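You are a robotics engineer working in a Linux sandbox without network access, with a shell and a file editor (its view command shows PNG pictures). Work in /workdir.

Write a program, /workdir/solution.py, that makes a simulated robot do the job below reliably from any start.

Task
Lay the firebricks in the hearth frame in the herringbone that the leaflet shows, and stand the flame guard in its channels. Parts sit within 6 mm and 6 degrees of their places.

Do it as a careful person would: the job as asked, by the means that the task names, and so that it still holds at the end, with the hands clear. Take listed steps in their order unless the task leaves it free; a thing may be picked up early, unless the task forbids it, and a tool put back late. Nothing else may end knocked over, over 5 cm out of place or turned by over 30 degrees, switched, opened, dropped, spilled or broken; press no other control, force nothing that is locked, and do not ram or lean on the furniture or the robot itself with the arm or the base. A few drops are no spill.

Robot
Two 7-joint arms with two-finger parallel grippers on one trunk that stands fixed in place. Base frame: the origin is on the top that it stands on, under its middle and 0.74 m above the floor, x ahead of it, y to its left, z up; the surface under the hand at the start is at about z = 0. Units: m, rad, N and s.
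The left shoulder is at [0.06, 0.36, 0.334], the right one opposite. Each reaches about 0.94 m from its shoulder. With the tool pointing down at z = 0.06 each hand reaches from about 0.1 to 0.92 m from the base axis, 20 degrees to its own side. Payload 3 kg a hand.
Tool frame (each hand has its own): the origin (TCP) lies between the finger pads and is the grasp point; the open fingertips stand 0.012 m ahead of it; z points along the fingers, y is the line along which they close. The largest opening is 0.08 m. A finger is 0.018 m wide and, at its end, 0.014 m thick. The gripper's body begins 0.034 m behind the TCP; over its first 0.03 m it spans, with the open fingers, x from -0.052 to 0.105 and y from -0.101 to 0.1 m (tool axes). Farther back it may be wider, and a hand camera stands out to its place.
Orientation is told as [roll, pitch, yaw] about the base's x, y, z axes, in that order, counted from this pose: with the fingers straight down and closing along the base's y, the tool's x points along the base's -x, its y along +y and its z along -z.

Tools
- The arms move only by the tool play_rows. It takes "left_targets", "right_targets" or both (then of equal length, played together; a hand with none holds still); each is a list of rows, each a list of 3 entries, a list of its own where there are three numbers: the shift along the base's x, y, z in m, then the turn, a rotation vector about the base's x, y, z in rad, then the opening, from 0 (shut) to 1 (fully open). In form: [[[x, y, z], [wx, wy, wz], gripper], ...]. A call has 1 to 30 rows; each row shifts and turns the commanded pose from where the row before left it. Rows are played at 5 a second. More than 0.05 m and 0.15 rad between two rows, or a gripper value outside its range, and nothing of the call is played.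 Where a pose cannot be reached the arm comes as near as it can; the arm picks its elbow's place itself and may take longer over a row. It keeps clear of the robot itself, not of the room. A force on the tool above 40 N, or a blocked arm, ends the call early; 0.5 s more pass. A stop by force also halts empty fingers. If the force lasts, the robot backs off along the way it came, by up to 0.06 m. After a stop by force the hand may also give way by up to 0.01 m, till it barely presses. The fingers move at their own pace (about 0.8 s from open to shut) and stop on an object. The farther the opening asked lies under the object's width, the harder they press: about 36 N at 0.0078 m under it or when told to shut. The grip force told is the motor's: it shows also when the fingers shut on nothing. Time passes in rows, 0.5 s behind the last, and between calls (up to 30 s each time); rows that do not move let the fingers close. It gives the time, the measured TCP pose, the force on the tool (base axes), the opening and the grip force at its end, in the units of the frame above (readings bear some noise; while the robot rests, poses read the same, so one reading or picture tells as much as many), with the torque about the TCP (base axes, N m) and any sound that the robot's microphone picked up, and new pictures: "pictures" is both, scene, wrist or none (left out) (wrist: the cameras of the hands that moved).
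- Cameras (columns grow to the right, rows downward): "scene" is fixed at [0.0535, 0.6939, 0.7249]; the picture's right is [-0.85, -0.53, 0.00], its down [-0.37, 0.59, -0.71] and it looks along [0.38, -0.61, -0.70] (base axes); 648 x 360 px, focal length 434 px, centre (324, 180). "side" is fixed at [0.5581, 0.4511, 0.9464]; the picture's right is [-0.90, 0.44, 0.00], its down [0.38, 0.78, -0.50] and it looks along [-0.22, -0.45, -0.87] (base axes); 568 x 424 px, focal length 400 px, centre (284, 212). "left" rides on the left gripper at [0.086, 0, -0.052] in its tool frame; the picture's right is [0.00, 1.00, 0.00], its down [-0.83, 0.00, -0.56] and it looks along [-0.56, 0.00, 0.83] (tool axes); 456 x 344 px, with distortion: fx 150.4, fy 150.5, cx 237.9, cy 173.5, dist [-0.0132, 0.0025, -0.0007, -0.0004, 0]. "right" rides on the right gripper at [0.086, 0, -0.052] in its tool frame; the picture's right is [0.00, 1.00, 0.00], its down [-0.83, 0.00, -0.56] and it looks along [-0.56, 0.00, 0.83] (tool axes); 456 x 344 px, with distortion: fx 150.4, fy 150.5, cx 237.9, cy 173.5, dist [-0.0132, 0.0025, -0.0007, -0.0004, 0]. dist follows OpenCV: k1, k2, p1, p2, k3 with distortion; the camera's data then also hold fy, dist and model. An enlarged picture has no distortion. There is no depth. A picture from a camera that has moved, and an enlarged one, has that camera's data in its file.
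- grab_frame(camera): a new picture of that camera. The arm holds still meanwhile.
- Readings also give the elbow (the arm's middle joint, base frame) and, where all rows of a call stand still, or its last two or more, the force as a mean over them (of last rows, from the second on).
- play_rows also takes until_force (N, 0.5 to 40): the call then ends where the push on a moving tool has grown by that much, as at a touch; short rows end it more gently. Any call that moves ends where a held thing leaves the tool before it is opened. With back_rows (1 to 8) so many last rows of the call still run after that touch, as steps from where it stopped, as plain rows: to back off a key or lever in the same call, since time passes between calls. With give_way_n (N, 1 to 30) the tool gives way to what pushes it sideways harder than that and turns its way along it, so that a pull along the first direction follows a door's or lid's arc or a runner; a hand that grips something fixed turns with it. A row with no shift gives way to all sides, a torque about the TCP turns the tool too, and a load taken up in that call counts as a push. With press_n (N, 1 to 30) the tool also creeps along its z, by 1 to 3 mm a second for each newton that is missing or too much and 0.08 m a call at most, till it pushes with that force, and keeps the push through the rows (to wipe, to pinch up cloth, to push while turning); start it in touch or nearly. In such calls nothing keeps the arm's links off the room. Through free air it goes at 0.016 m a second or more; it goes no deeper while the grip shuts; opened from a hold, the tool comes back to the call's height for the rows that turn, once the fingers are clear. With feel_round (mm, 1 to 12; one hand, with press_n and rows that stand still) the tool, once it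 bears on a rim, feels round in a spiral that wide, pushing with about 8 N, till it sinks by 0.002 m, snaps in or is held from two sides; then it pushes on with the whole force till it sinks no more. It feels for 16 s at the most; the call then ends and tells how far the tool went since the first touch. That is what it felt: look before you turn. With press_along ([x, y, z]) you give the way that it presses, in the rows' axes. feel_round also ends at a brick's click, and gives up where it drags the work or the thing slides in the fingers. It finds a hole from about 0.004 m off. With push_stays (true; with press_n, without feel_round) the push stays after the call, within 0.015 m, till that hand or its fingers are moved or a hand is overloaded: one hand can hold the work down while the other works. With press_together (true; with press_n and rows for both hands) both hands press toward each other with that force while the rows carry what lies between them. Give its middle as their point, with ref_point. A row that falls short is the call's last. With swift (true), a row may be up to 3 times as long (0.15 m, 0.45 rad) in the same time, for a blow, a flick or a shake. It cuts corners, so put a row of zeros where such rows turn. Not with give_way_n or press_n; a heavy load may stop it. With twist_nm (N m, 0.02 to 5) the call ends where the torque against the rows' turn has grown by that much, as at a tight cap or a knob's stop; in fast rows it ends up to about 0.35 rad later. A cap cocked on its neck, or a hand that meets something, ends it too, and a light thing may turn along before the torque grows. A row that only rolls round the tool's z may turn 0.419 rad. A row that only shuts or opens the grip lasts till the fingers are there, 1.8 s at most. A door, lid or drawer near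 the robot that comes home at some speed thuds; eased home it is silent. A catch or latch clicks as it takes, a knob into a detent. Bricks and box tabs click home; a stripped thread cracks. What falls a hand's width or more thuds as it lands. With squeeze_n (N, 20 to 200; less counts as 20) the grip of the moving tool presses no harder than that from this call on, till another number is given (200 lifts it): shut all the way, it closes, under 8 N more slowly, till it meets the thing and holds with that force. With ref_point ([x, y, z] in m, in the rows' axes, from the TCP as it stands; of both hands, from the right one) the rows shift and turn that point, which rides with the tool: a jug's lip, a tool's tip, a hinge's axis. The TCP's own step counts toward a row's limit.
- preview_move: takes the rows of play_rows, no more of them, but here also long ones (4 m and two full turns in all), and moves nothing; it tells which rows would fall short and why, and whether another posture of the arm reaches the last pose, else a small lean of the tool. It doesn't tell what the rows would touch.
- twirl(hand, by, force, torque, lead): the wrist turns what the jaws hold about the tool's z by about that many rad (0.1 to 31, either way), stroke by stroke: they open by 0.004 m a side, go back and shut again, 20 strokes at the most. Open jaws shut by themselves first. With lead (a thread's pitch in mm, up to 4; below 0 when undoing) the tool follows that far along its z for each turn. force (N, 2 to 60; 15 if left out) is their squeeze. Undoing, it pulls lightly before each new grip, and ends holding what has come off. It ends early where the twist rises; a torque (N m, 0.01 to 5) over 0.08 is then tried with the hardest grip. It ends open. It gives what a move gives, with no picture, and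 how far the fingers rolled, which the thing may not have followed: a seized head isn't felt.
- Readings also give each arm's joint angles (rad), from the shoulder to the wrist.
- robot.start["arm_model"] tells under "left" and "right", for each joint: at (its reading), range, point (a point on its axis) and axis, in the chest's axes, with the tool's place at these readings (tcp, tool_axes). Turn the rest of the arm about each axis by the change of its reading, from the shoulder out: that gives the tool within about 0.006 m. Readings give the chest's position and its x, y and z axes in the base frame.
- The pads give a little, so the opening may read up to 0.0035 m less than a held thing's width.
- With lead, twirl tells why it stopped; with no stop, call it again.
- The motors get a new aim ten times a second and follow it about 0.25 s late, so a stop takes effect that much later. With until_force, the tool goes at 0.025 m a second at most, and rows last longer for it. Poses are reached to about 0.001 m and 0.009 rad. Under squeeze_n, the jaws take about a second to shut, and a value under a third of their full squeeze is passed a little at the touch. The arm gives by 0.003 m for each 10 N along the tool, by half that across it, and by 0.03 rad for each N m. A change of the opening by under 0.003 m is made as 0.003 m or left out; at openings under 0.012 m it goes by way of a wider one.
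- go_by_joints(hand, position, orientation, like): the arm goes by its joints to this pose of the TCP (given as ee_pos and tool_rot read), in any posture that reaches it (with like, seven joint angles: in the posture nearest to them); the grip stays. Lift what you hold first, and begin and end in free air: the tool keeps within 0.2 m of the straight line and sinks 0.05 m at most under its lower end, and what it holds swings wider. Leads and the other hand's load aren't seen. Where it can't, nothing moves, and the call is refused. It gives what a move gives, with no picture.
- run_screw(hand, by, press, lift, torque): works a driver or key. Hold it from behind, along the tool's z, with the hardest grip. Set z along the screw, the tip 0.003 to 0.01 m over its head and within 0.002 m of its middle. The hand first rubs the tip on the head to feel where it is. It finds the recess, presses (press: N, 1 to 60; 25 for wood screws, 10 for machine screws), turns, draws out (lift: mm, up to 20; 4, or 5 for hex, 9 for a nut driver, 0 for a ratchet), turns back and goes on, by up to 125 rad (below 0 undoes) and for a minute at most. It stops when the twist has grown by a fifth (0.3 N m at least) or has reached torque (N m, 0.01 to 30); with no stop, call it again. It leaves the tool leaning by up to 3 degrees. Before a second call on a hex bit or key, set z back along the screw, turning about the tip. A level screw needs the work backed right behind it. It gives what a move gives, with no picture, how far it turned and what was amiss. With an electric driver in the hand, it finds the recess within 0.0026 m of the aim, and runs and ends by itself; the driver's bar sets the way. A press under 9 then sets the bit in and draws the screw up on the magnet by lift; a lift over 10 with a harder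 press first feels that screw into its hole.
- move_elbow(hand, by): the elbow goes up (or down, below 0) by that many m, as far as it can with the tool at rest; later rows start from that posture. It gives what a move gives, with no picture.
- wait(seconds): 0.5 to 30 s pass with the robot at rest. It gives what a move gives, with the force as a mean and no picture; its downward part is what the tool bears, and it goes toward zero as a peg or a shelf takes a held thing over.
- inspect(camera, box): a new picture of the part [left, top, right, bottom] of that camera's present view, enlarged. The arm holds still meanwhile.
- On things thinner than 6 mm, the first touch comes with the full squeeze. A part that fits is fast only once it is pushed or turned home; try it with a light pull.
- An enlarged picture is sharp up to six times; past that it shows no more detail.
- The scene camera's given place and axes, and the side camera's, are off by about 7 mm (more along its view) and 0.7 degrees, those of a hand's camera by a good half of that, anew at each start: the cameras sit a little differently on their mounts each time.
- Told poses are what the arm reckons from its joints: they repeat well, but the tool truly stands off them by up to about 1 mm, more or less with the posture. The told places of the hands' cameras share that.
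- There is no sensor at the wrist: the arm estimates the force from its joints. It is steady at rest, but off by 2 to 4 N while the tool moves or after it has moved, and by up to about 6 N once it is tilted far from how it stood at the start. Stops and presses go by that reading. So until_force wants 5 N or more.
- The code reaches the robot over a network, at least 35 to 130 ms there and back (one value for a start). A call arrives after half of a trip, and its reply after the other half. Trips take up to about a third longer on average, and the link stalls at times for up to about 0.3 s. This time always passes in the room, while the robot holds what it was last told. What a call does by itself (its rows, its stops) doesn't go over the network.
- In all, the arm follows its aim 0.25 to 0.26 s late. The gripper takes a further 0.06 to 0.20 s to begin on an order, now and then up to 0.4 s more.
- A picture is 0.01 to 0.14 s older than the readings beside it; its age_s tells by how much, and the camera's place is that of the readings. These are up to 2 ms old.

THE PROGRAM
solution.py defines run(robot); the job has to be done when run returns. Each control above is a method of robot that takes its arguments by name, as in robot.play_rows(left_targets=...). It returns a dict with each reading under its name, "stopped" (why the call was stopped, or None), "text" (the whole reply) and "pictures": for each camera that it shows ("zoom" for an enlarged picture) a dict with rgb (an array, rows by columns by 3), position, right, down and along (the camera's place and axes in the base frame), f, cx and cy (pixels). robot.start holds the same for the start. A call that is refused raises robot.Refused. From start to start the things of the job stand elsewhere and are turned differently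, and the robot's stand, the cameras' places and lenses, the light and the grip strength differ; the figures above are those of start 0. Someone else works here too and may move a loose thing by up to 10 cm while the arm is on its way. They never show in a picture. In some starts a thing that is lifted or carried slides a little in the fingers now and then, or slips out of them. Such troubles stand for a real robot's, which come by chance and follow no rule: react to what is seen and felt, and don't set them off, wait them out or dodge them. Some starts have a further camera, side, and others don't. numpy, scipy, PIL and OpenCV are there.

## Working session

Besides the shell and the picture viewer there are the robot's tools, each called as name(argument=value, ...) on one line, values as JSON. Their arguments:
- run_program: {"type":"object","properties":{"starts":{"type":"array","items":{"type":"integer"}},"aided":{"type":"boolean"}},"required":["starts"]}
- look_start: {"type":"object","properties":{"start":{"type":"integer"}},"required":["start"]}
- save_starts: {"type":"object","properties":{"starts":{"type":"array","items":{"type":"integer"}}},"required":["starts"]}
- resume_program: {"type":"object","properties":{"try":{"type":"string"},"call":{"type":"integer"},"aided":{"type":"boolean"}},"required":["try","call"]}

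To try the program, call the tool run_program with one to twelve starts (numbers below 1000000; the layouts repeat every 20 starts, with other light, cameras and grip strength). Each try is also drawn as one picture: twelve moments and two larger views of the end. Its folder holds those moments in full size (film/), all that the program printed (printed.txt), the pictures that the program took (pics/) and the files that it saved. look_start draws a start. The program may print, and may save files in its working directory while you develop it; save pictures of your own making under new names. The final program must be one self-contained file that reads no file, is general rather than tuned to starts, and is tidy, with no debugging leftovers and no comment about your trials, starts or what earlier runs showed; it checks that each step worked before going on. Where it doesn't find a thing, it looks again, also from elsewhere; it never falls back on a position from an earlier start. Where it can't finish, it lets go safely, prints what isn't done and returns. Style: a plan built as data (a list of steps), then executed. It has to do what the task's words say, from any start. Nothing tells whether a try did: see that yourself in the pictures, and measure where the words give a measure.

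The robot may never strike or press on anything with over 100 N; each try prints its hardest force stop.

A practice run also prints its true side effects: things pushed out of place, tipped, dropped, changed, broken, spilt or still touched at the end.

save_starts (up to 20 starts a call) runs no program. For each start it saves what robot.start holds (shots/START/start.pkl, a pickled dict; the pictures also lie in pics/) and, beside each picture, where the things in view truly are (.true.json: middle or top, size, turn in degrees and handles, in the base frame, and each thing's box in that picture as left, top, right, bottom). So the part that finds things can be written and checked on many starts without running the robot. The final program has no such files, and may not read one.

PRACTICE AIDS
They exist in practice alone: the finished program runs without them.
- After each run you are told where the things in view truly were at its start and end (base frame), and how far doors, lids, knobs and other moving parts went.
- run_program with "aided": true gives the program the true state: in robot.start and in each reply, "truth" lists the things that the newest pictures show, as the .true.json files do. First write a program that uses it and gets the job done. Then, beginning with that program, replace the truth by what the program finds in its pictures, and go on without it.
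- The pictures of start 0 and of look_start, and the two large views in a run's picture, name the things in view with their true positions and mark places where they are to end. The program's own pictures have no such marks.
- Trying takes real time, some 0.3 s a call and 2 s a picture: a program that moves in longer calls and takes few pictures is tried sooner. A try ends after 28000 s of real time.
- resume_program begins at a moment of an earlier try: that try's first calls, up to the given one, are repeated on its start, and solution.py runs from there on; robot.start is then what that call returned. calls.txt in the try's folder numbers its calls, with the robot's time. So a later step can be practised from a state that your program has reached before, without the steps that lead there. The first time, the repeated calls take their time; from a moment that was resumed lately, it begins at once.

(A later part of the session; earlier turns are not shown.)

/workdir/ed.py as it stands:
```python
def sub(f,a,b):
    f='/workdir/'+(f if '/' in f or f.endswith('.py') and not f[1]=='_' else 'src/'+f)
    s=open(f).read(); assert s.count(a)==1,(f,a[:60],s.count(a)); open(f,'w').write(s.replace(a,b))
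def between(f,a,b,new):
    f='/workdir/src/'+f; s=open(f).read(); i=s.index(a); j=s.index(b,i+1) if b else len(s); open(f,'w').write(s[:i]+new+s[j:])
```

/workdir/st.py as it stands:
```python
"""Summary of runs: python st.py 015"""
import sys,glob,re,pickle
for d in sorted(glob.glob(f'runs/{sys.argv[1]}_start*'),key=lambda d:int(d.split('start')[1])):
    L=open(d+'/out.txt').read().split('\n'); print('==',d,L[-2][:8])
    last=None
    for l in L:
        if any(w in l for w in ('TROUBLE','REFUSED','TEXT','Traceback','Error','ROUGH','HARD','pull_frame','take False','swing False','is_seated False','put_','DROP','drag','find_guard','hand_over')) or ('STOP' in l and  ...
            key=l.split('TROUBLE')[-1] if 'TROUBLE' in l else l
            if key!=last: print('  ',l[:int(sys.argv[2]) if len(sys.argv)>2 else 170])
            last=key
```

run_program(starts=[42,46,47,48], aided=true)

```text
start 42: the program ran to its end; ended at 1115 s after 803 calls; force stops 0; side effects: none; picture: runs/028_start42/film.png
truly, at the start (base frame, m): hearth frame middle [0.34, -0.091, 0.015], turned 6.0 degrees; long firebrick middle [0.328, -0.476, 0.019], turned -83.0 degrees; square firebrick middle [0.441, -0.468, 0.019], turned 164.0 degrees; long firebrick middle [0.313, -0.345, 0.019], turned -83.0 degrees; square firebrick middle [0.385, -0.343, 0.019], turned -24.0 degrees; long firebrick middle [0.22, -0.418, 0.019], turned 170.0 degrees; long firebrick middle [0.224, -0.294, 0.019], turned 171.0 degrees; long firebrick middle [0.27, 0.128, 0.019], turned -129.0 degrees; long firebrick middle [0.345, 0.281, 0.019], turned -90.0 degrees; long firebrick middle [0.441, 0.24, 0.019], turned 10.0 degrees; square firebrick middle [0.49, 0.123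, 0.019], turned 166.0 degrees; square firebrick middle [0.276, 0.314, 0.019], turned -16.0 degrees; long firebrick middle [0.246, 0.236, 0.019], turned 0.0 degrees; flame guard middle [0.484, -0.391, 0.038], turned -83.0 degrees; firebrick hearth leaflet middle [0.652, -0.097, 0.133], turned -90.0 degrees; parts board middle [0.35, -0.407, 0.017], turned -83.0 degrees
truly, at the end (base frame, m): hearth frame middle [0.34, -0.091, 0.015], turned 6.0 degrees; long firebrick middle [0.364, -0.073, 0.015], turned 5.0 degrees; square firebrick middle [0.234, -0.038, 0.015], turned -84.0 degrees; long firebrick middle [0.441, -0.092, 0.015], turned 96.0 degrees; square firebrick middle [0.448, -0.166, 0.015], turned 5.0 degrees; long firebrick middle [0.408, -0.017, 0.015], turned -174.0 degrees; long firebrick middle [0.319, -0.129, 0.015], turned -174.0 degrees; long firebrick middle [0.395, -0.144, 0.015], turned -85.0 degrees; long firebrick middle [0.242, -0.112, 0.015], turned 96.0 degrees; long firebrick middle [0.274, -0.183, 0.015], turned 6.0 degrees; square firebrick middle [0.348, -0.176, 0.015], turned 96.0 degrees; square firebrick middle [0.334, -0.025, 0.015], turned -84.0 degrees; long firebrick middle [0.287, -0.056, 0.015], turned 96.0 degrees; flame guard middle [0.33, 0.014, 0.034], turned 6.0 degrees
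lay brick 2: dropped
lay brick 3: dropped
lay brick 3: dropped
lay brick 6: dropped
lay brick 11: dropped
stand the guard: dropped
The hearth is finished.

start 46: the program ran to its end; ended at 1603 s after 1242 calls; force stops 0; side effects: none; picture: runs/028_start46/film.png
truly, at the start (base frame, m): hearth frame middle [0.338, -0.093, 0.015], turned 170.0 degrees; long firebrick middle [0.325, -0.493, 0.019], turned 49.0 degrees; square firebrick middle [0.418, -0.526, 0.019], turned -71.0 degrees; long firebrick middle [0.337, -0.375, 0.019], turned -96.0 degrees; square firebrick middle [0.445, -0.4, 0.019], turned -171.0 degrees; long firebrick middle [0.239, -0.498, 0.019], turned -96.0 degrees; long firebrick middle [0.237, -0.328, 0.019], turned -71.0 degrees; long firebrick middle [0.334, 0.184, 0.019], turned -92.0 degrees; long firebrick middle [0.423, 0.326, 0.019], turned 154.0 degrees; long firebrick middle [0.214, 0.218, 0.019], turned 174.0 degrees; square firebrick middle [0.427, 0.23, 0.019], turned 96.0 degrees; square firebrick middle [0.515, 0.209, 0.019], turned 46.0 degrees; long firebrick middle [0.272, 0.325, 0.019], turned -92.0 degrees; flame guard middle [0.494, -0.458, 0.038], turned -96.0 degrees; firebrick hearth leaflet middle [0.641, -0.1, 0.133], turned -90.0 degrees; parts board middle [0.36, -0.444, 0.017], turned -96.0 degrees
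truly, at the end (base frame, m): hearth frame middle [0.338, -0.093, 0.015], turned 170.0 degrees; long firebrick middle [0.38, -0.144, 0.015], turned -100.0 degrees; square firebrick middle [0.319, -0.156, 0.015], turned -11.0 degrees; long firebrick middle [0.241, -0.065, 0.015], turned -100.0 degrees; square firebrick middle [0.445, -0.4, 0.019], turned -171.0 degrees; long firebrick middle [0.31, -0.103, 0.015], turned -10.0 degrees; long firebrick middle [0.237, -0.328, 0.019], turned -71.0 degrees; long firebrick middle [0.3, -0.026, 0.015], turned -100.0 degrees; long firebrick middle [0.427, -0.023, 0.015], turned 170.0 degrees; long firebrick middle [0.369, -0.064, 0.015], turned 169.0 degrees; square firebrick middle [0.255, 0.008, 0.015], turned 80.0 degrees; square firebrick middle [0.354, -0.011, 0.015], turned 80.0 degrees; long firebrick middle [0.438, -0.101, 0.015], turned 80.0 degrees; flame guard middle [0.32, -0.197, 0.034], turned -10.0 degrees
lay brick 3: the left hand has lost what it held
lay brick 3: dropped
lay brick 4: dropped
lay brick 7: dropped
lay brick 10: the right hand has lost what it held
lay brick 10: the left hand has lost what it held
lay brick 10: there is no room to take it, nor to draw it clear
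lay brick 10: there is no room to take it, nor to draw it clear
lay brick 10: there is no room to take it, nor to draw it clear
lay brick 10: there is no room to take it, nor to draw it clear
lay brick 11: there is no room to take it, nor to draw it clear
lay brick 11: there is no room to take it, nor to draw it clear
lay brick 11: there is no room to take it, nor to draw it clear
lay brick 11: there is no room to take it, nor to draw it clear
lay brick 11: there is no room to take it, nor to draw it clear
lay brick 11: there is no room to take it, nor to draw it clear
lay brick 12: there is no room to take it, nor to draw it clear
lay brick 12: there is no room to take it, nor to draw it clear
lay brick 12: there is no room to take it, nor to draw it clear
lay brick 12: there is no room to take it, nor to draw it clear
lay brick 12: there is no room to take it, nor to draw it clear
lay brick 12: there is no room to take it, nor to draw it clear
stand the guard: dropped
Not done: lay brick 10, lay brick 11, lay brick 12, check the hearth

start 47: the program ran to its end; ended at 1685 s after 1187 calls; force stops 0; side effects: none; picture: runs/028_start47/film.png
truly, at the start (base frame, m): hearth frame middle [0.342, -0.041, 0.015], turned 8.0 degrees; long firebrick middle [0.343, -0.442, 0.019], turned -89.0 degrees; square firebrick middle [0.432, -0.472, 0.019], turned 90.0 degrees; long firebrick middle [0.342, -0.31, 0.019], turned -89.0 degrees; square firebrick middle [0.427, -0.325, 0.019], turned -89.0 degrees; long firebrick middle [0.216, -0.471, 0.019], turned -163.0 degrees; long firebrick middle [0.237, -0.277, 0.019], turned -129.0 degrees; long firebrick middle [0.345, 0.199, 0.019], turned -90.0 degrees; long firebrick middle [0.492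, 0.391, 0.019], turned -139.0 degrees; long firebrick middle [0.217, 0.217, 0.019], turned -154.0 degrees; square firebrick middle [0.523, 0.209, 0.019], turned 91.0 degrees; square firebrick middle [0.546, 0.29, 0.017], turned 79.0 degrees; long firebrick middle [0.249, 0.325, 0.019], turned -86.0 degrees; flame guard middle [0.507, -0.374, 0.038], turned -89.0 degrees; parts board middle [0.372, -0.376, 0.017], turned -89.0 degrees; firebrick hearth leaflet middle [0.641, -0.05, 0.133], turned -90.0 degrees
truly, at the end (base frame, m): hearth frame middle [0.342, -0.041, 0.015], turned 8.0 degrees; long firebrick middle [0.286, -0.008, 0.015], turned 99.0 degrees; square firebrick middle [0.233, 0.009, 0.015], turned -172.0 degrees; long firebrick middle [0.401, -0.094, 0.015], turned -82.0 degrees; square firebrick middle [0.453, -0.111, 0.015], turned -82.0 degrees; long firebrick middle [0.407, 0.035, 0.015], turned -171.0 degrees; long firebrick middle [0.443, -0.037, 0.015], turned -82.0 degrees; long firebrick middle [0.324, -0.079, 0.015], turned -172.0 degrees; long firebrick middle [0.28, -0.136, 0.015], turned -172.0 degrees; long firebrick middle [0.245, -0.066, 0.015], turned 99.0 degrees; square firebrick middle [0.353, -0.126, 0.015], turned 98.0 degrees; square firebrick middle [0.332, 0.025, 0.015], turned 8.0 degrees; long firebrick middle [0.365, -0.022, 0.015], turned -172.0 degrees; flame guard middle [0.471, -0.287, 0.038], turned -69.0 degrees; parts board middle [0.372, -0.376, 0.017], turned -89.0 degrees
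lay brick 2: dropped
lay brick 3: dropped
lay brick 3: dropped
lay brick 7: dropped
lay brick 9: the right hand has lost what it held
lay brick 10: the right hand has lost what it held
lay brick 10: dropped
lay brick 10: the left hand has lost what it held
lay brick 11: the left hand has lost what it held
stand the guard: dropped
stand the guard: the fingers have not closed on the guard
stand the guard: the guard is not where it was
stand the guard: the guard is not where it was
stand the guard: the guard is not where it was
stand the guard: the guard is not where it was
Not done: stand the guard, check the hearth

start 48: the program ran to its end; ended at 1194 s after 916 calls; force stops 0; side effects: none; picture: runs/028_start48/film.png
truly, at the start (base frame, m): hearth frame middle [0.35, -0.06, 0.015], turned 98.0 degrees; long firebrick middle [0.353, -0.464, 0.019], turned -26.0 degrees; square firebrick middle [0.449, -0.438, 0.019], turned -73.0 degrees; long firebrick middle [0.325, -0.297, 0.019], turned -87.0 degrees; square firebrick middle [0.411, -0.308, 0.019], turned -87.0 degrees; long firebrick middle [0.215, -0.439, 0.019], turned 139.0 degrees; long firebrick middle [0.24, -0.302, 0.019], turned -87.0 degrees; long firebrick middle [0.226, 0.356, 0.019], turned 62.0 degrees; long firebrick middle [0.544, 0.244, 0.016], turned 123.0 degrees; long firebrick middle [0.241, 0.198, 0.019], turned 34.0 degrees; square firebrick middle [0.349, 0.191, 0.019], turned -148.0 degrees; square firebrick middle [0.48, 0.377, 0.019], turned -61.0 degrees; long firebrick middle [0.331, 0.354, 0.019], turned -92.0 degrees; flame guard middle [0.493, -0.354, 0.038], turned -87.0 degrees; parts board middle [0.359, -0.361, 0.017], turned -87.0 degrees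; firebrick hearth leaflet middle [0.641, -0.05, 0.133], turned -90.0 degrees
truly, at the end (base frame, m): hearth frame middle [0.35, -0.06, 0.015], turned 98.0 degrees; long firebrick middle [0.374, -0.157, 0.015], turned 7.0 degrees; square firebrick middle [0.284, -0.068, 0.015], turned 8.0 degrees; long firebrick middle [0.4, -0.002, 0.015], turned 8.0 degrees; square firebrick middle [0.419, 0.05, 0.015], turned -82.0 degrees; long firebrick middle [0.331, -0.037, 0.015], turned -81.0 degrees; long firebrick middle [0.316, -0.114, 0.015], turned 8.0 degrees; long firebrick middle [0.274, 0.006, 0.015], turned 97.0 degrees; long firebrick middle [0.445, -0.123, 0.015], turned 98.0 degrees; long firebrick middle [0.346, 0.04, 0.015], turned 8.0 degrees; square firebrick middle [0.3, -0.168, 0.015], turned -172.0 degrees; square firebrick middle [0.435, -0.049, 0.015], turned -83.0 degrees; long firebrick middle [0.389, -0.08, 0.015], turned -83.0 degrees; flame guard middle [0.245, -0.074, 0.034], turned -82.0 degrees; parts board middle [0.359, -0.36, 0.017], turned -87.0 degrees
lay brick 2: dropped
lay brick 3: dropped
lay brick 3: dropped
lay brick 6: dropped
lay brick 11: dropped
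lay brick 11: the left hand has lost what it held
stand the guard: dropped
stand the guard: the right hand has lost what it held
The hearth is finished.
```

```bash
cd /workdir && ls && wc -l src/*.py && cat tmp/e1.py && python st.py 028 200 | grep -v "swing False" | head -120
```

```text
build.py
devtail.py
drop.sh
dv.py
ed.py
hooks.py
lib0.py
mkres.py
mont.py
pics
rp.py
runs
sc.py
shots
solution.py
src
src_v1
st.py
start0
tmp
truth20.pkl
    28 src/a_head.py
   149 src/b_geom.py
   159 src/c_arm.py
   117 src/d_things.py
   213 src/e_view.py
   227 src/f_find.py
   306 src/g_hand.py
   225 src/h_survey.py
    66 src/hh_worker.py
   263 src/i_bricks.py
   181 src/j_guard.py
    90 src/k_run.py
  2024 total
import sys; sys.path.insert(0,'.')
from ed import *
sub('hh_worker.py','''        hand.command(hand.robot.play_rows, **hand.rows(glide(hand.pose, shifted(hand.pose, way), 0.003)), press_n=12)
        hand.move(raised(hand.pose, HOVER), 0.01)
''','''        hand.command(hand.robot.play_rows, **hand.rows([hand.pose] * 5 + glide(hand.pose, shifted(hand.pose, way), 0.003)), press_n=18)
        hand.command(hand.robot.play_rows, **hand.rows(glide(hand.pose, raised(hand.pose, HOVER + 0.01), 0.01)))
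''')
== runs/028_start42 [803] sw
   [64] find_guard (485.1,-390.4,37.7 y97.3 t0.7) m0.95/279 err[ 1.1  0.6 -0.3] 0.3/0.7 waits True truth [([0.484, -0.391, 0.038], -83.0, 0, [0.008, 0.068])] 13s
   [107] DROP at (348.9,-176.1,43.3 y-84.2 t0.3) clay
   [107] bring TROUBLE dropped
   [142] find_guard (485.2,-389.3,37.8 y97.2 t0.1) m0.95/239 err[ 1.2  1.7 -0.2] 0.2/0.1 waits True truth [([0.484, -0.391, 0.038], -83.0, 0, [0.008, 0.068])] 8s
   [142] is_seated False off(4.9,7.8,0.5 y1.8 t0.6) 1(353.4,-166.3,15.5 y7.7 t0.6) m0.98/206 err[1.4 0.7 0.5] 0.7/0.6 0s
   [190] DROP at (360.2,-73.3,60.6 y131.2 t0.5) clay
   [190] bring TROUBLE dropped
   [222] find_guard (485.3,-389.7,37.7 y97.3 t0.3) m0.93/257 err[ 1.3  1.3 -0.3] 0.3/0.3 waits True truth [([0.484, -0.391, 0.038], -83.0, 0, [0.008, 0.068])] 10s
   [236] STOP play_rows stopped in row 12 (left hand): the held thing left the tool; the commanded pose is now the measured one
   [238] DROP at (367.7,-93.6,60.2 y-140.8 t4.2) clay
   [238] bring TROUBLE dropped
   [273] find_guard (485.2,-389.8,37.8 y97.3 t0.6) m0.97/274 err[ 1.2  1.2 -0.2] 0.3/0.6 waits True truth [([0.484, -0.391, 0.038], -83.0, 0, [0.008, 0.068])] 10s
   [273] is_seated False off(-1.7,-6.6,0.2 y20.4 t0.7) 2(362.5,-79.4,15.0 y26.2 t0.8) m1.00/246 err[0.5 0.6 0. ] 0.2/0.8 0s
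   [376] DROP at (339.0,161.7,60.3 y65.8 t0.4) clay
   [376] bring TROUBLE dropped
   [407] find_guard (485.2,-389.7,37.9 y97.2 t0.2) m0.97/236 err[ 1.2  1.3 -0.1] 0.2/0.2 waits True truth [([0.484, -0.391, 0.038], -83.0, 0, [0.008, 0.068])] 8s
   [567] choose ROUGH right cost 1.88 room 4.1 brick (220.7,-418.0,18.8 y-9.6 t0.1) tool (32.3,0.0,8.2 y180.0 t31.5) aside 0.0 5s
   [580] DROP at (310.7,-417.9,54.1 y0.0 t0.4) clay
   [580] put_aside TROUBLE dropped
   [611] find_guard (485.3,-389.3,37.8 y97.2 t0.4) m0.95/257 err[ 1.3  1.7 -0.2] 0.2/0.4 waits True truth [([0.484, -0.391, 0.038], -83.0, 0, [0.008, 0.068])] 10s
   [700] DROP at (434.2,-255.1,85.6 y66.7 t0.3) mirror
   [732] find_guard (419.0,-304.9,13.0 y78.9 t87.8) m1.00/296 err[ 1.   1.1 -1. ] -0.1/-1.2 waits False truth [([0.418, -0.306, 0.014], -101.0, 89, [0.008, 0.019])] 82s
   [753] hand_over right (328.8,-18.5,274.9 y163.4 t51.2) (419.5,-4.2,263.2 y0.7 t47.1) m0.99/200 err[ 1.5 -0.2  2.2] -0.3/-85.9 31s
== runs/028_start46 [1242] s
   [64] find_guard (494.0,-458.2,37.6 y84.3 t0.5) m0.95/263 err[ 0.  -0.2 -0.4] 0.3/0.5 waits True truth [([0.494, -0.458, 0.038], -96.0, 0, [0.008, 0.068])] 14s
   [129] STOP play_rows stopped in row 5 (left hand): the held thing left the tool; the commanded pose is now the measured one
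   [129] take TROUBLE the left hand has lost what it held
   [164] find_guard (494.2,-456.9,37.7 y83.9 t0.2) m0.92/236 err[ 0.2  1.1 -0.3] -0.1/0.2 waits True truth [([0.494, -0.458, 0.038], -96.0, 0, [0.008, 0.068])] 8s
   [180] DROP at (299.9,-26.1,59.7 y79.8 t0.4) clay
   [180] bring TROUBLE dropped
   [211] find_guard (494.0,-457.5,37.6 y84.1 t0.2) m0.88/249 err[ 0.   0.5 -0.4] 0.1/0.2 waits True truth [([0.494, -0.458, 0.038], -96.0, 0, [0.008, 0.068])] 8s
   [226] DROP at (354.8,137.6,60.5 y179.3 t0.1) clay
   [226] bring TROUBLE dropped
   [262] find_guard (494.3,-458.3,37.5 y84.3 t0.4) m0.94/263 err[ 0.3 -0.3 -0.5] 0.3/0.4 waits True truth [([0.494, -0.458, 0.038], -96.0, 0, [0.008, 0.068])] 9s
   [367] DROP at (309.7,227.2,59.9 y-136.0 t0.6) clay
   [367] bring TROUBLE dropped
   [399] find_guard (494.1,-457.2,37.7 y83.9 t0.1) m0.88/237 err[ 0.1  0.8 -0.3] -0.1/0.1 waits True truth [([0.494, -0.458, 0.038], -96.0, 0, [0.008, 0.068])] 10s
   [516] STOP play_rows stopped in row 17 (right hand): the held thing left the tool; the commanded pose is now the measured one
   [516] bring TROUBLE the right hand has lost what it held
   [547] find_guard (494.1,-457.4,37.7 y84.0 t0.1) m0.85/251 err[ 0.1  0.6 -0.3] -0.0/0.1 waits True truth [([0.494, -0.458, 0.038], -96.0, 0, [0.008, 0.068])] 10s
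   [560] STOP play_rows stopped in row 8 (left hand): the held thing left the tool; the commanded pose is now the measured one
   [560] bring TROUBLE the left hand has lost what it held
   [595] find_guard (494.1,-458.3,37.5 y84.3 t0.5) m0.96/262 err[ 0.1 -0.3 -0.5] 0.3/0.5 waits True truth [([0.494, -0.458, 0.038], -96.0, 0, [0.008, 0.068])] 11s
   [595] is_seated False off(7.9,-0.5,-0.5 y-90.8 t2.6) 1(318.4,-155.7,14.5 y78.8 t2.7) m0.96/185 err[-0.6  0.3 -0.5] -0.2/2.7 0s
   [595] drag TROUBLE there is no room to take it, nor to draw it clear
   [625] find_guard (494.2,-457.1,37.8 y83.9 t0.1) m0.91/235 err[ 0.2  0.9 -0.2] -0.1/0.1 waits True truth [([0.494, -0.458, 0.038], -96.0, 0, [0.008, 0.068])] 10s
   [625] is_seated False off(7.8,-0.6,-0.4 y-90.7 t2.1) 1(318.4,-155.8,14.6 y78.9 t2.2) m0.99/160 err[-0.6  0.2 -0.4] -0.1/2.2 0s
   [625] drag TROUBLE there is no room to take it, nor to draw it clear
   [655] find_guard (494.1,-457.5,37.6 y84.1 t0.0) m0.89/250 err[ 0.1  0.5 -0.4] 0.1/0.0 waits True truth [([0.494, -0.458, 0.038], -96.0, 0, [0.008, 0.068])] 10s
   [655] is_seated False off(7.9,-0.9,0.1 y-90.6 t0.5) 1(318.4,-155.2,15.0 y79.0 t0.4) m0.98/122 err[-0.6  0.8  0. ] 0.0/0.4 0s
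   [655] drag TROUBLE there is no room to take it, nor to draw it clear
   [685] find_guard (494.2,-458.0,37.5 y84.3 t0.3) m0.92/263 err[ 0.2 -0.  -0.5] 0.3/0.3 waits True truth [([0.494, -0.458, 0.038], -96.0, 0, [0.008, 0.068])] 13s
   [685] is_seated False off(8.2,-1.1,0.7 y-90.8 t1.1) 1(318.2,-155.2,15.5 y78.8 t1.2) m0.97/178 err[-0.8  0.8  0.5] -0.2/1.2 0s
   [685] drag TROUBLE there is no room to take it, nor to draw it clear
   [715] find_guard (494.2,-457.2,37.7 y84.0 t0.1) m0.92/236 err[ 0.2  0.8 -0.3] -0.0/0.1 waits True truth [([0.494, -0.458, 0.038], -96.0, 0, [0.008, 0.068])] 10s
   [715] is_seated False off(7.8,-0.8,-0.2 y-90.4 t1.6) 1(318.6,-155.6,14.7 y79.2 t1.5) m0.98/133 err[-0.4  0.4 -0.3] 0.2/1.5 0s
   [715] drag TROUBLE there is no room to take it, nor to draw it clear
   [745] find_guard (494.1,-457.5,37.6 y84.1 t0.2) m0.87/251 err[ 0.1  0.5 -0.4] 0.1/0.2 waits True truth [([0.494, -0.458, 0.038], -96.0, 0, [0.008, 0.068])] 11s
   [745] is_seated False off(8.1,-1.1,0.8 y-90.8 t1.2) 1(318.1,-155.2,15.7 y78.8 t1.3) m0.96/170 err[-0.9  0.8  0.7] -0.2/1.3 0s
   [745] drag TROUBLE there is no room to take it, nor to draw it clear
   [775] find_guard (494.1,-458.1,37.5 y84.3 t0.4) m0.93/261 err[ 0.1 -0.1 -0.5] 0.3/0.4 waits True truth [([0.494, -0.458, 0.038], -96.0, 0, [0.008, 0.068])] 16s
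   [775] is_seated False off(7.8,-0.4,-0.8 y-90.7 t2.8) 1(318.5,-155.9,14.2 y79.0 t2.9) m0.99/159 err[-0.5  0.1 -0.8] -0.0/2.9 0s
   [775] drag TROUBLE there is no room to take it, nor to draw it clear
   [805] find_guard (494.2,-457.1,37.8 y83.9 t0.2) m0.91/236 err[ 0.2  0.9 -0.2] -0.1/0.2 waits True truth [([0.494, -0.458, 0.038], -96.0, 0, [0.008, 0.068])] 11s
   [805] is_seated False off(8.1,-1.0,0.3 y-90.7 t1.5) 1(318.3,-155.3,15.3 y78.9 t1.6) m0.96/175 err[-0.7  0.7  0.3] -0.1/1.6 0s
   [805] drag TROUBLE there is no room to take it, nor to draw it clear
   [835] find_guard (493.8,-457.6,37.6 y84.1 t0.0) m0.86/249 err[-0.2  0.4 -0.4] 0.1/0.0 waits True truth [([0.494, -0.458, 0.038], -96.0, 0, [0.008, 0.068])] 9s
   [835] is_seated False off(8.1,-0.8,0.1 y-90.7 t2.0) 1(318.3,-155.6,14.9 y78.9 t2.1) m0.95/177 err[-0.7  0.4 -0.1] -0.1/2.1 0s
   [835] drag TROUBLE there is no room to take it, nor to draw it clear
   [865] find_guard (494.2,-458.1,37.5 y84.3 t0.4) m0.94/262 err[ 0.2 -0.1 -0.5] 0.3/0.4 waits True truth [([0.494, -0.458, 0.038], -96.0, 0, [0.008, 0.068])] 9s
   [865] is_seated False off(8.2,-1.2,0.7 y-90.6 t0.9) 1(318.2,-155.2,15.7 y79.0 t1.0) m0.95/168 err[-0.8  0.8  0.7] 0.0/1.0 0s
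   [865] drag TROUBLE there is no room to take it, nor to draw it clear
   [895] find_guard (494.3,-457.3,37.8 y83.9 t0.2) m0.89/235 err[ 0.3  0.7 -0.2] -0.1/0.2 waits True truth [([0.494, -0.458, 0.038], -96.0, 0, [0.008, 0.068])] 9s
   [895] is_seated False off(8.0,-0.8,0.1 y-90.7 t1.3) 1(318.3,-155.5,15.1 y78.9 t1.4) m0.99/137 err[-0.7  0.5  0.1] -0.1/1.4 0s
   [895] drag TROUBLE there is no room to take it, nor to draw it clear
   [925] find_guard (494.0,-457.7,37.6 y84.0 t0.2) m0.89/250 err[-0.   0.3 -0.4] 0.0/0.2 waits True truth [([0.494, -0.458, 0.038], -96.0, 0, [0.008, 0.068])] 9s
   [925] is_seated False off(7.9,-0.5,-0.5 y-90.8 t2.5) 1(318.2,-155.8,14.5 y78.8 t2.6) m0.97/185 err[-0.8  0.2 -0.5] -0.2/2.6 0s
   [925] drag TROUBLE there is no room to take it, nor to draw it clear
   [955] find_guard (494.2,-458.1,37.5 y84.3 t0.4) m0.93/261 err[ 0.2 -0.1 -0.5] 0.3/0.4 waits True truth [([0.494, -0.458, 0.038], -96.0, 0, [0.008, 0.068])] 10s
   [955] is_seated False off(7.8,-0.4,-0.7 y-90.7 t2.9) 1(318.4,-155.8,14.2 y78.9 t3.1) m0.99/163 err[-0.6  0.2 -0.8] -0.1/3.1 0s
   [955] drag TROUBLE there is no room to take it, nor to draw it clear
   [985] find_guard (494.5,-457.3,37.8 y84.0 t0.1) m0.88/237 err[ 0.5  0.7 -0.2] -0.0/0.1 waits True truth [([0.494, -0.458, 0.038], -96.0, 0, [0.008, 0.068])] 10s
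   [985] is_seated False off(8.1,-0.9,0.3 y-90.8 t1.8) 1(318.3,-155.5,15.3 y78.8 t1.9) m0.97/178 err[-0.7  0.5  0.3] -0.2/1.9 0s
   [985] drag TROUBLE there is no room to take it, nor to draw it clear
   [1015] find_guard (494.0,-457.7,37.6 y84.1 t0.1) m0.86/251 err[ 0.   0.3 -0.4] 0.1/0.1 waits True truth [([0.494, -0.458, 0.038], -96.0, 0, [0.008, 0.068])] 8s
   [1015] is_seated False off(8.0,-0.6,-0.3 y-90.8 t2.0) 1(318.3,-155.7,14.8 y78.8 t2.1) m0.97/178 err[-0.7  0.3 -0.2] -0.2/2.1 0s
   [1015] drag TROUBLE there is no room to take it, nor to draw it clear
   [1045] find_guard (494.1,-458.4,37.5 y84.3 t0.4) m0.97/263 err[ 0.1 -0.4 -0.5] 0.3/0.4 waits True truth [([0.494, -0.458, 0.038], -96.0, 0, [0.008, 0.068])] 9s
   [1045] is_seated False off(7.8,-0.4,-1.0 y-90.6 t2.9) 1(318.5,-155.9,14.0 y79.1 t3.0) m0.98/172 err[-0.5  0.1 -1. ] 0.1/3.0 0s
   [1045] drag TROUBLE there is no room to take it, nor to draw it clear
   [1075] find_guard (494.4,-457.4,37.7 y83.9 t0.2) m0.88/235 err[ 0.4  0.6 -0.3] -0.1/0.2 waits True truth [([0.494, -0.458, 0.038], -96.0, 0, [0.008, 0.068])] 9s
   [1075] is_seated False off(8.0,-0.7,-0.1 y-90.8 t1.9) 1(318.2,-155.6,14.9 y78.8 t2.0) m0.96/178 err[-0.8  0.4 -0.1] -0.2/2.0 0s
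   [1096] DROP at (398.9,-316.9,85.3 y-49.9 t0.1) mirror
   [1127] find_guard (366.7,-363.1,9.1 y89.5 t87.8) m1.00/284 err[-0.3  1.9 -0.9] -0.5/-2.2 waits False truth [([0.367, -0.365, 0.01], -90.0, 90, [0.008, 0.011])] 67s
   [1127] is_seated False off(8.0,-0.7,-0.2 y-90.7 t1.9) 1(318.3,-155.5,14.7 y78.9 t2.1) m0.97/179 err[-0.7  0.5 -0.3] -0.1/2.1 0s
   [1149] hand_over right (329.4,-22.4,271.8 y163.3 t50.9) (420.5,-8.9,261.4 y0.3 t46.9) m1.00/167 err[-0.5 -0.9  2.4] 0.3/-86.1 32s
== runs/028_start47 [1187] s
   [64] find_guard (506.1,-375.1,37.9 y91.0 t0.7) m0.96/253 err[-0.9 -1.1 -0.1] -0.0/0.7 waits True truth [([0.507, -0.374, 0.038], -89.0, 0, [0.008, 0.068])] 14s
   [107] DROP at (365.7,-103.4,110.5 y-166.1 t0.1) clay
   [107] bring TROUBLE dropped
   [140] find_guard (506.4,-374.3,37.8 y90.8 t0.1) m0.97/217 err[-0.6 -0.3 -0.2] -0.2/0.1 waits True truth [([0.507, -0.374, 0.038], -89.0, 0, [0.008, 0.068])] 9s
   [184] DROP at (400.9,-92.9,60.7 y98.3 t0.2) clay
   [184] bring TROUBLE dropped
   [221] find_guard (506.3,-374.6,37.7 y90.8 t0.2) m0.95/242 err[-0.7 -0.6 -0.3] -0.2/0.2 waits True truth [([0.507, -0.374, 0.038], -89.0, 0, [0.008, 0.068])] 10s
   [247] DROP at (401.3,-93.4,22.7 y-81.8 t0.3) clay
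   [247] let_in TROUBLE dropped
   [282] find_guard (506.3,-375.3,37.7 y90.9 t0.6) m0.97/248 err[-0.7 -1.3 -0.3] -0.1/0.6 waits True truth [([0.507, -0.374, 0.038], -89.0, 0, [0.008, 0.068])] 11s
   [391] DROP at (225.5,123.9,60.1 y170.0 t0.2) clay
   [391] bring TROUBLE dropped
   [424] find_guard (506.4,-374.5,37.9 y90.8 t0.1) m0.94/218 err[-0.6 -0.5 -0.1] -0.2/0.1 waits True truth [([0.507, -0.374, 0.038], -89.0, 0, [0.008, 0.068])] 10s
   [496] STOP play_rows stopped in row 4 (right hand): the held thing left the tool; the commanded pose is now the measured one
   [496] bring TROUBLE the right hand has lost what it held
   [529] find_guard (506.3,-374.9,37.8 y90.9 t0.3) m0.97/240 err[-0.7 -0.9 -0.2] -0.1/0.3 waits True truth [([0.507, -0.374, 0.038], -89.0, 0, [0.008, 0.068])] 11s
   [575] STOP play_rows stopped in row 7 (right hand): the held thing left the tool; the commanded pose is now the measured one
   [575] bring TROUBLE the right hand has lost what it held
   [607] find_guard (506.3,-375.4,37.8 y91.0 t0.6) m0.95/251 err[-0.7 -1.4 -0.2] -0.0/0.6 waits True truth [([0.507, -0.374, 0.038], -89.0, 0, [0.008, 0.068])] 16s
   [622] DROP at (485.2,215.5,60.4 y-31.9 t9.2) clay
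   [622] bring TROUBLE dropped
   [656] find_guard (506.3,-374.7,37.9 y90.8 t0.2) m0.95/214 err[-0.7 -0.7 -0.1] -0.2/0.2 waits True truth [([0.507, -0.374, 0.038], -89.0, 0, [0.008, 0.068])] 11s
```

```bash
cd /workdir && cat src/hh_worker.py src/i_bricks.py
```

```text
# ---------------------------------------------------------------------------------- moving things out of the way

HOVER = 0.035                               # height over a grip from which the hand looks
EASY = 1.4                                  # the effort up to which the wrist is not turned over
DRAG = 0.05


class Worker:
    """What the work on the bricks and that on the guard have in common."""

    def __init__(self, survey):
        self.survey, self.scene, self.hands = survey, survey.scene, (survey.left, survey.right)
        self.tried = []                     # hands and tool poses with which taking a thing has not worked
        self.drags = []

    def put_aside(self, hand):
        """Sets what the hand holds down on a free spot near the middle of the hand's board."""
        body, tool, middle = hand.load, inverse(hand.held), self.survey.board_middle(hand)
        lie = min((pose(turn=(roll, 0, 0)) for roll in (0, np.pi / 2, -np.pi / 2)), key=lambda lie: (lie @ tool)[2, 2])
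        lie = raised(lie, -body.shape.at(lie).corners()[:, 2].min())
        things = self.scene.things(body) + self.scene.leaflet.boxes
        spots = [flat_pose(*(middle + (x, y, 0)), yaw) @ lie for x in np.arange(-0.09, 0.16, 0.03) for y in np.arange(-0.3, 0.31, 0.03)
                 for yaw in np.arange(4) * np.pi / 2]
        hand.other.park()
        for spot in sorted(spots, key=lambda spot: np.linalg.norm(spot[:3, 3] - middle) + 0.02 * angle(spot, body.pose)):
            above, low = raised(spot @ tool, HOVER), raised(spot @ tool, -BOARD_TOP - 0.002)
            if (body.shape.at(spot).gap_to(things) > 0.03 and hand_boxes(MAX_OPENING).at(low).gap_to(things) > 0.01
                    and hand.effort(above, [low]) < EASY):
                hand.travel([(above, [low])])
                hand.set_down()
                self.survey.parts_known = False
                return
        raise Trouble("there is no free spot to set it down")

    def drag(self, bodies):
        """Presses the fingertips on one of the bodies, which leave them no room for a grip, and draws it clear."""
        scene, choices = self.scene, []
        for body, heading in itertools.product(bodies, np.arange(16) * np.pi / 8):
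            way, things = DRAG * flat_pose(0, 0, 0, heading)[:3, 0], scene.things(body) + scene.leaflet.boxes
            gaps = [body.shape.at(shifted(body.pose, share * way)).gap_to(things) for share in (0, 0.3, 0.6, 1)]
            x, y, z = body.position + way
            strayed = min(np.linalg.norm(self.survey.board_middle(hand)[:2] - (x, y)) for hand in self.hands)
            if min(gaps) > min(gaps[0], 0) - 0.002:
                choices.append((strayed - 10 * min(gaps[-1], 0.03) + 0.2 * sum(old @ way > 0 for old in self.drags), body, way))
        for _, body, way in sorted(choices, key=lambda choice: choice[0]):
            top = body.position[2] + body.half.min() / np.abs(body.pose[2, body.half.argmin()]).clip(0.5)
            tools = [tool_pose(*body.position[:2], top + FINGERTIP, yaw_of(body.pose) + k * np.pi / 2) for k in range(4)]
            ways = [(raised(tool, HOVER), [tool, shifted(tool, way)]) for tool in tools
                    if min(HAND_BODY.at(at).gap_to(scene.obstacles(body)) for at in (tool, shifted(tool, way))) > 0.005]
            effort, hand = min(((hand.effort(*way), hand) for hand in self.hands for way in ways), key=lambda pair: pair[0], default=(np.inf, None))
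            if effort < np.inf:
                break
        else:
            raise Trouble("there is no room to take it, nor to draw it clear")
        self.drags.append(way)
        hand.other.park()
        hand.gap = 0.012
        _, (tool, _) = ways[hand.travel(ways)]
        if not hand.touch(raised(tool, -0.008)):
            raise Trouble("it is not where it was")
        hand.command(hand.robot.play_rows, **hand.rows(glide(hand.pose, shifted(hand.pose, way), 0.003)), press_n=12)
        hand.move(raised(hand.pose, HOVER), 0.01)
        body.pose = shifted(body.pose, way)
        self.survey.frame_known = self.survey.parts_known = False


# ---------------------------------------------------------------------------------- laying bricks

GRIP_GAP, RELEASE_GAP = 0.061, 0.056        # openings on the way to a brick, and to let it go
RIM_GAP = 0.02                              # the opening round the frame's rim
LOOK_HEIGHT, SLIDE_HEIGHT = 0.028, 0.016    # heights of a brick over its seat: above the others, and between them but above the rim
SAFE_DROP, MOST_DROP = 0.0105, 0.0165       # how far a brick is let fall where the fingers have no room beside it
JOINT = 0.0007                              # the gap aimed at between bricks
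IN_FINGERS = np.array([0.004, 0.001, 0.003, 0.012, 0.08, 0.012])


@dataclass
class Grip:
    """How to take a brick: `turn` makes the fingers close along its y, `tool` is the tool's pose in that frame, `gap` the opening.

    The hand comes down `aside` of the middle. An `upright` grip takes no notice of the brick's tilt.
    """
    cost: float
    brick: Body
    turn: np.ndarray
    tool: np.ndarray
    aside: float = 0.0
    gap: float = GRIP_GAP
    upright: bool = False

    @property
    def pose(self):
        return (levelled(self.brick.pose) if self.upright else self.brick.pose) @ self.turn @ pose((0, self.aside, 0)) @ self.tool


def tool_on_brick(along, depth, pitch=0.0, skew=0.0):
    return flat_pose(along, 0, HALF_HEIGHT - depth, skew) @ pose(turn=(0, pitch, 0)) @ pose((0, 0, FINGERTIP)) @ FINGERS_DOWN


def grips_of(brick):
    """The grips with which a brick can be laid."""
    spare = brick.half[0] - 0.0125 - 0.007 * (brick.cells - 1)
    for turn, depth, along, pitch, aside in itertools.product(
            half_turns(brick), (0.008, 0.0055), np.linspace(-spare, spare, 2 * brick.cells + 1), (0, 0.2, -0.2, 0.4, -0.4), (0, 0.003, -0.003)):
        cost = 300 * (0.008 - depth) + 20 * abs(along) + 2 * abs(pitch) + 100 * abs(aside) + 2 * tilt_of(brick.pose)
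        yield Grip(cost, brick, turn, tool_on_brick(along, depth, pitch), aside)


def rough_grips_of(brick):
    """Grips that only serve to move a brick: they may be skewed against it."""
    for turn, along, pitch, skew in itertools.product(
            half_turns(brick), np.array([0, -0.013, 0.013, -0.026, 0.026]) * (brick.cells - 1), (0, 0.3, -0.3, 0.55, 0.8), (0, -0.2, 0.2, -0.35, 0.35, -0.5, 0.5)):
        gap = min(2 * brick.half[1] / np.cos(skew) + 0.018 * np.tan(abs(skew)) + 0.013, MAX_OPENING)
        yield Grip(5 * abs(skew) + 30 * abs(along) + 2 * abs(pitch), brick, turn, tool_on_brick(along, 0.013, pitch, skew), gap=gap, upright=True)


class Layer(Worker):
    """Takes loose bricks and lays them in the frame."""

    def lay(self, place):
        """Lays a brick at the place. Where that cannot be done yet, moves a brick to a free spot: one that lies on the hearth,
        one of the right kind that cannot be held for laying, or one that is in the way of those."""
        loose, hearth = self.scene.loose, OVER_HEARTH.at(self.scene.frame.pose)
        strays = [brick for brick in loose if brick.boxes.gap_to(hearth) < 0]
        fitting = [brick for brick in strays or loose if brick.cells == place.cells]
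        bricks = strays or fitting
        neighbours = [other for other in loose if other not in bricks and other.boxes.gap_to(boxes_of(bricks)) < 0.03]
        if not bricks:
            raise Trouble("no brick of that kind is to be seen")
        for group, target, limit in ((fitting, place, EASY), (bricks, None, EASY), (fitting, place, np.inf), (bricks, None, np.inf), (neighbours, None, np.inf)):
            choice = self.choose([grip for brick in group for grip in (*grips_of(brick), *(() if target else rough_grips_of(brick)))], target, limit)
            if choice:
                hand, grip = choice
                if self.take(hand, grip):
                    self.bring(hand, place) if target else self.put_aside(hand)
                return
        self.drag(bricks)

    # ---- choosing

    def room_for(self, grip):
        return hand_boxes(grip.gap).at(grip.pose).gap_to(self.scene.obstacles(grip.brick))

    def drop_for(self, seated, brick):
        """How far above the tool pose `seated` the brick has to be let go for the hand to touch nothing; None if too far."""
        hand, things = hand_boxes(RELEASE_GAP), self.scene.obstacles(brick)
        return next((drop for drop in np.arange(0.0005, MOST_DROP, 0.0005) if hand.at(raised(seated, drop)).gap_to(things) > 0.0013), None)

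    def ways_in(self, hand, place, brick, tool):
        """The ways (cost, turn, goal, then) to let a brick into the place, with the tool at that pose in the brick's frame."""
        ways = []
        for turn in half_turns(brick):
            seated = self.scene.frame.pose @ place.pose @ turn @ tool
            drop = self.drop_for(seated, brick)
            if drop is not None:
                goal, then = raised(seated, LOOK_HEIGHT), [raised(seated, drop)]
                ways.append((hand.effort(goal, then) + 400 * max(0.0, drop - SAFE_DROP), turn, goal, then))
        return ways

    def choose(self, grips, place, limit):
        """The hand and the grip with which a brick is most easily taken and, if a place is given, laid there; None if the effort passes the limit."""
        best, lowest, placing = None, np.inf, {}
        for grip in sorted(grips, key=lambda grip: grip.cost):
            if grip.cost >= lowest:
                break
            room, tool = self.room_for(grip), grip.pose
            cost = grip.cost + 400 * max(0.0, 0.005 - room)
            if room < 0.0015 or hand_boxes(grip.gap).at(raised(tool, HOVER)).gap_to(self.scene.room) < 0.012:
                continue
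            for hand in self.hands:
                setbacks = sum(0.7 * (1 + (angle(tool, old) < 0.15)) for other, old in self.tried if other is hand and distance(tool, old) < 0.04)
                if cost + setbacks >= lowest or setbacks >= limit:
                    continue
                key = hand.side, grip.tool.tobytes()
                if place and key not in placing:
                    placing[key] = min((way[0] for way in self.ways_in(hand, place, grip.brick, grip.tool)), default=np.inf)
                effort = hand.effort(raised(tool, HOVER), [tool]) + setbacks
                total = cost + placing.get(key, 0.0) + effort + 0.3 * hand.parked
                if total < lowest and effort < limit:
                    best, lowest = (hand, grip), total
        return best

    # ---- taking

    def take(self, hand, grip):
        """Takes the brick up. Tells whether it did, which it does not if a close look shows too little room for this grip."""
        scene, brick = self.scene, grip.brick
        self.tried.append((hand, grip.pose))
        hand.other.park()
        hand.gap = grip.gap
        hand.travel([(raised(grip.pose, HOVER), [grip.pose])])
        views = hand.views(brick.boxes.grown(0.015).corners())
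        near = [other for other in scene.loose if other.boxes.gap_to(brick.boxes) < 0.03]
        fit_edges(views, {other: LOOSE / (1 if other is brick else 3) for other in near}, scene.hiders(*near), 0.005)
        if not is_brick(views, brick, scene.hiders(brick)):
            raise Trouble("the brick is not where it was")
        tool = grip.pose
        above = shifted(tool, 0.018 * (UP if grip.upright else brick.pose[:3, 2]))
        if self.room_for(grip) < 0.0005 or not hand.allowed([above, tool]):
            return False
        hand.move(above, 0.01)
        hand.feel_to(tool)
        hand.shut()
        if not 0.044 < hand.opening < grip.gap - 0.008:
            raise Trouble("the fingers have not closed on the brick")
        self.tried.pop()
        brick.pose = brick.pose @ grip.turn
        hand.load, hand.held = brick, inverse(grip.tool)
        hand.move(raised(hand.pose, HOVER), 0.01)
        return True

    def check_hold(self, hand, views):
        """Measures how the brick sits in the fingers."""
        brick = hand.load
        hiders = self.scene.hiders(brick)
        slid = [hand.pose @ pose((x, 0, z), (0, turn, 0)) @ hand.held
                for x, z, turn in itertools.product((-0.01, 0, 0.01), (0, 0.004), (-0.3, -0.15, 0, 0.15, 0.3))]
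        refit(views, brick, slid, IN_FINGERS, hiders, 0.004)
        if not is_brick(views, brick, hiders):
            raise Trouble("the brick is not in the fingers as it should be")
        hand.hold(brick)

    # ---- laying

    def aim(self, place, joint):
        """Where the brick is to lie, a joint's width from its neighbours and the rim, and the way in which it is free to stand off."""
        into_frame = inverse(self.scene.frame.pose)
        spot, free = np.array(place.pose), np.zeros(3)
        for axis in (0, 1):
            limits = {}
            for sign in (-1, 1):
                faces = [(sign * brick.boxes.at(into_frame).corners()[:, axis]).min()
                         for other, brick in self.scene.laid.items() if place.borders(other, axis, sign)]
                free[axis] += sign * (not faces)
                if abs(sign * place.centre[axis] + place.half[axis] - INSIDE[axis]) < 0.002:
                    faces.append(INSIDE[axis])
                if faces:
                    limits[sign] = sign * (min(faces) - (place.half[axis] - 0.0005) - joint)
            if len(limits) == 2:
                spot[axis, 3] = np.mean(list(limits.values()))
            elif axis == 1 and limits:
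                spot[axis, 3], = limits.values()
            else:
                spot[axis, 3] = np.clip(spot[axis, 3], limits.get(-1, -1), limits.get(1, 1))
        return self.scene.frame.pose @ spot, self.scene.frame.pose[:3, :3] @ free

    def bring(self, hand, place):
        scene, brick = self.scene, hand.load
        self.check_hold(hand, hand.views(brick.boxes.corners()))
        ways = self.ways_in(hand, place, brick, inverse(hand.held))
        ways = [way for way in ways if way[0] < min(other[0] for other in ways) + 0.5]
        turn = ways[hand.travel([way[2:] for way in ways])][1]
        joint = JOINT
        for _ in range(7):
            views = hand.views(brick.boxes.grown(0.02).corners())
            self.check_hold(hand, views)
            self.survey.follow_hearth(views)
            spot, free = self.aim(place, joint)
            seated = spot @ turn @ inverse(hand.held)
            drop = self.drop_for(seated, brick)
            if drop is None:
                raise Trouble("the hand has no room at the place")
            above = shifted(seated, 0.0035 * free + LOOK_HEIGHT * UP)
            if distance(hand.pose, above) > 0.007 or angle(hand.pose, above) > 0.03:
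                hand.move(above, 0.01)
                continue
            try:
                self.let_in(hand, above, seated, drop)
                break
            except Trouble:
                if not hand.load:
                    raise
                joint = min(joint + 0.001, 0.003)
                hand.move(raised(hand.pose, above[2, 3] - hand.pose[2, 3]), 0.005)
        else:
            raise Trouble("the brick does not go into its place")
        hand.open(RELEASE_GAP)
        brick.pose = spot @ turn
        hand.move(raised(hand.pose, HOVER), 0.01)
        views = hand.views(brick.boxes.grown(0.02).corners())
        self.survey.follow_hearth(views)
        if not self.survey.is_seated(views, place, brick):
            raise Trouble("the brick does not lie flat at its place")
        scene.loose.remove(brick)
        scene.laid[place] = brick

    @staticmethod
    def let_in(hand, above, seated, drop):
        """Lowers the brick beside its neighbours, slides it up to them and lowers it as far as the fingers can go."""
        hand.settle(above)
        hand.feel_to(raised(above, SLIDE_HEIGHT - LOOK_HEIGHT))
        hand.feel_to(raised(seated, SLIDE_HEIGHT))
        hand.settle(raised(seated, SLIDE_HEIGHT))
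        hand.feel_to(raised(seated, drop))

    # ---- making room

    def lack_of_room(self):
        """By how much the frame has to come toward the robot for the hand to be clear of the leaflet at all open places."""
        frame, leaflet = self.scene.frame.pose, LEAFLET.at(self.scene.leaflet.pose)
        tools = [[frame @ place.pose @ turn @ tool_on_brick(0, 0.008) for turn in half_turns(new_brick(place.cells, np.eye(4)))]
                 for place in self.survey.places if place not in self.scene.laid] + [[frame @ GUARD_IN_FRAME @ GUARD_GRIP]]
        return next((pull for pull in np.arange(0, 0.04, 0.005) if all(any(
            HAND_BODY.at(shifted(tool, (-pull, 0, 0))).gap_to(leaflet) > 0.002 for tool in ways) for ways in tools)), 0.04)

    def pull_frame(self):
        """Pinches the frame's near rim and draws it away from the leaflet."""
        scene, pull = self.scene, (-self.lack_of_room() - 0.004, 0, 0)
        rims = [scene.frame.pose @ flat_pose(0, 0, 0, k * np.pi / 2) @ pose((0, INSIDE[1 - k % 2] + 0.002, BOARD_TOP + 0.001)) for k in range(4)]
        rim = min(rims, key=lambda rim: rim[0, 3])
        tools = [rim @ flat_pose(along, 0, FINGERTIP, yaw) @ FINGERS_DOWN for along in (0, -0.05, 0.05) for yaw in (0, np.pi)]
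        ways = [(raised(tool, 0.05), [tool, shifted(tool, pull)]) for tool in tools
                if hand_boxes(RIM_GAP).at(tool).gap_to(scene.obstacles(scene.frame)) > 0][:2]
        hand = min(self.hands, key=lambda hand: min((hand.effort(*way) for way in ways), default=np.inf))
        hand.other.park()
        hand.gap = RIM_GAP
        _, (tool, pulled) = ways[hand.travel(ways)]
        hand.feel_to(tool)
        hand.shut()
        if not 0.001 < hand.opening < 0.008:
            raise Trouble("the fingers have not closed on the frame's rim")
        hand.feel_to(pulled, 25)
        hand.open(RIM_GAP)
        hand.move(raised(hand.pose, 0.05), 0.01)
        for body in (scene.frame, *scene.laid.values()):
            body.pose = shifted(body.pose, pull)
        self.survey.frame_known = False
```

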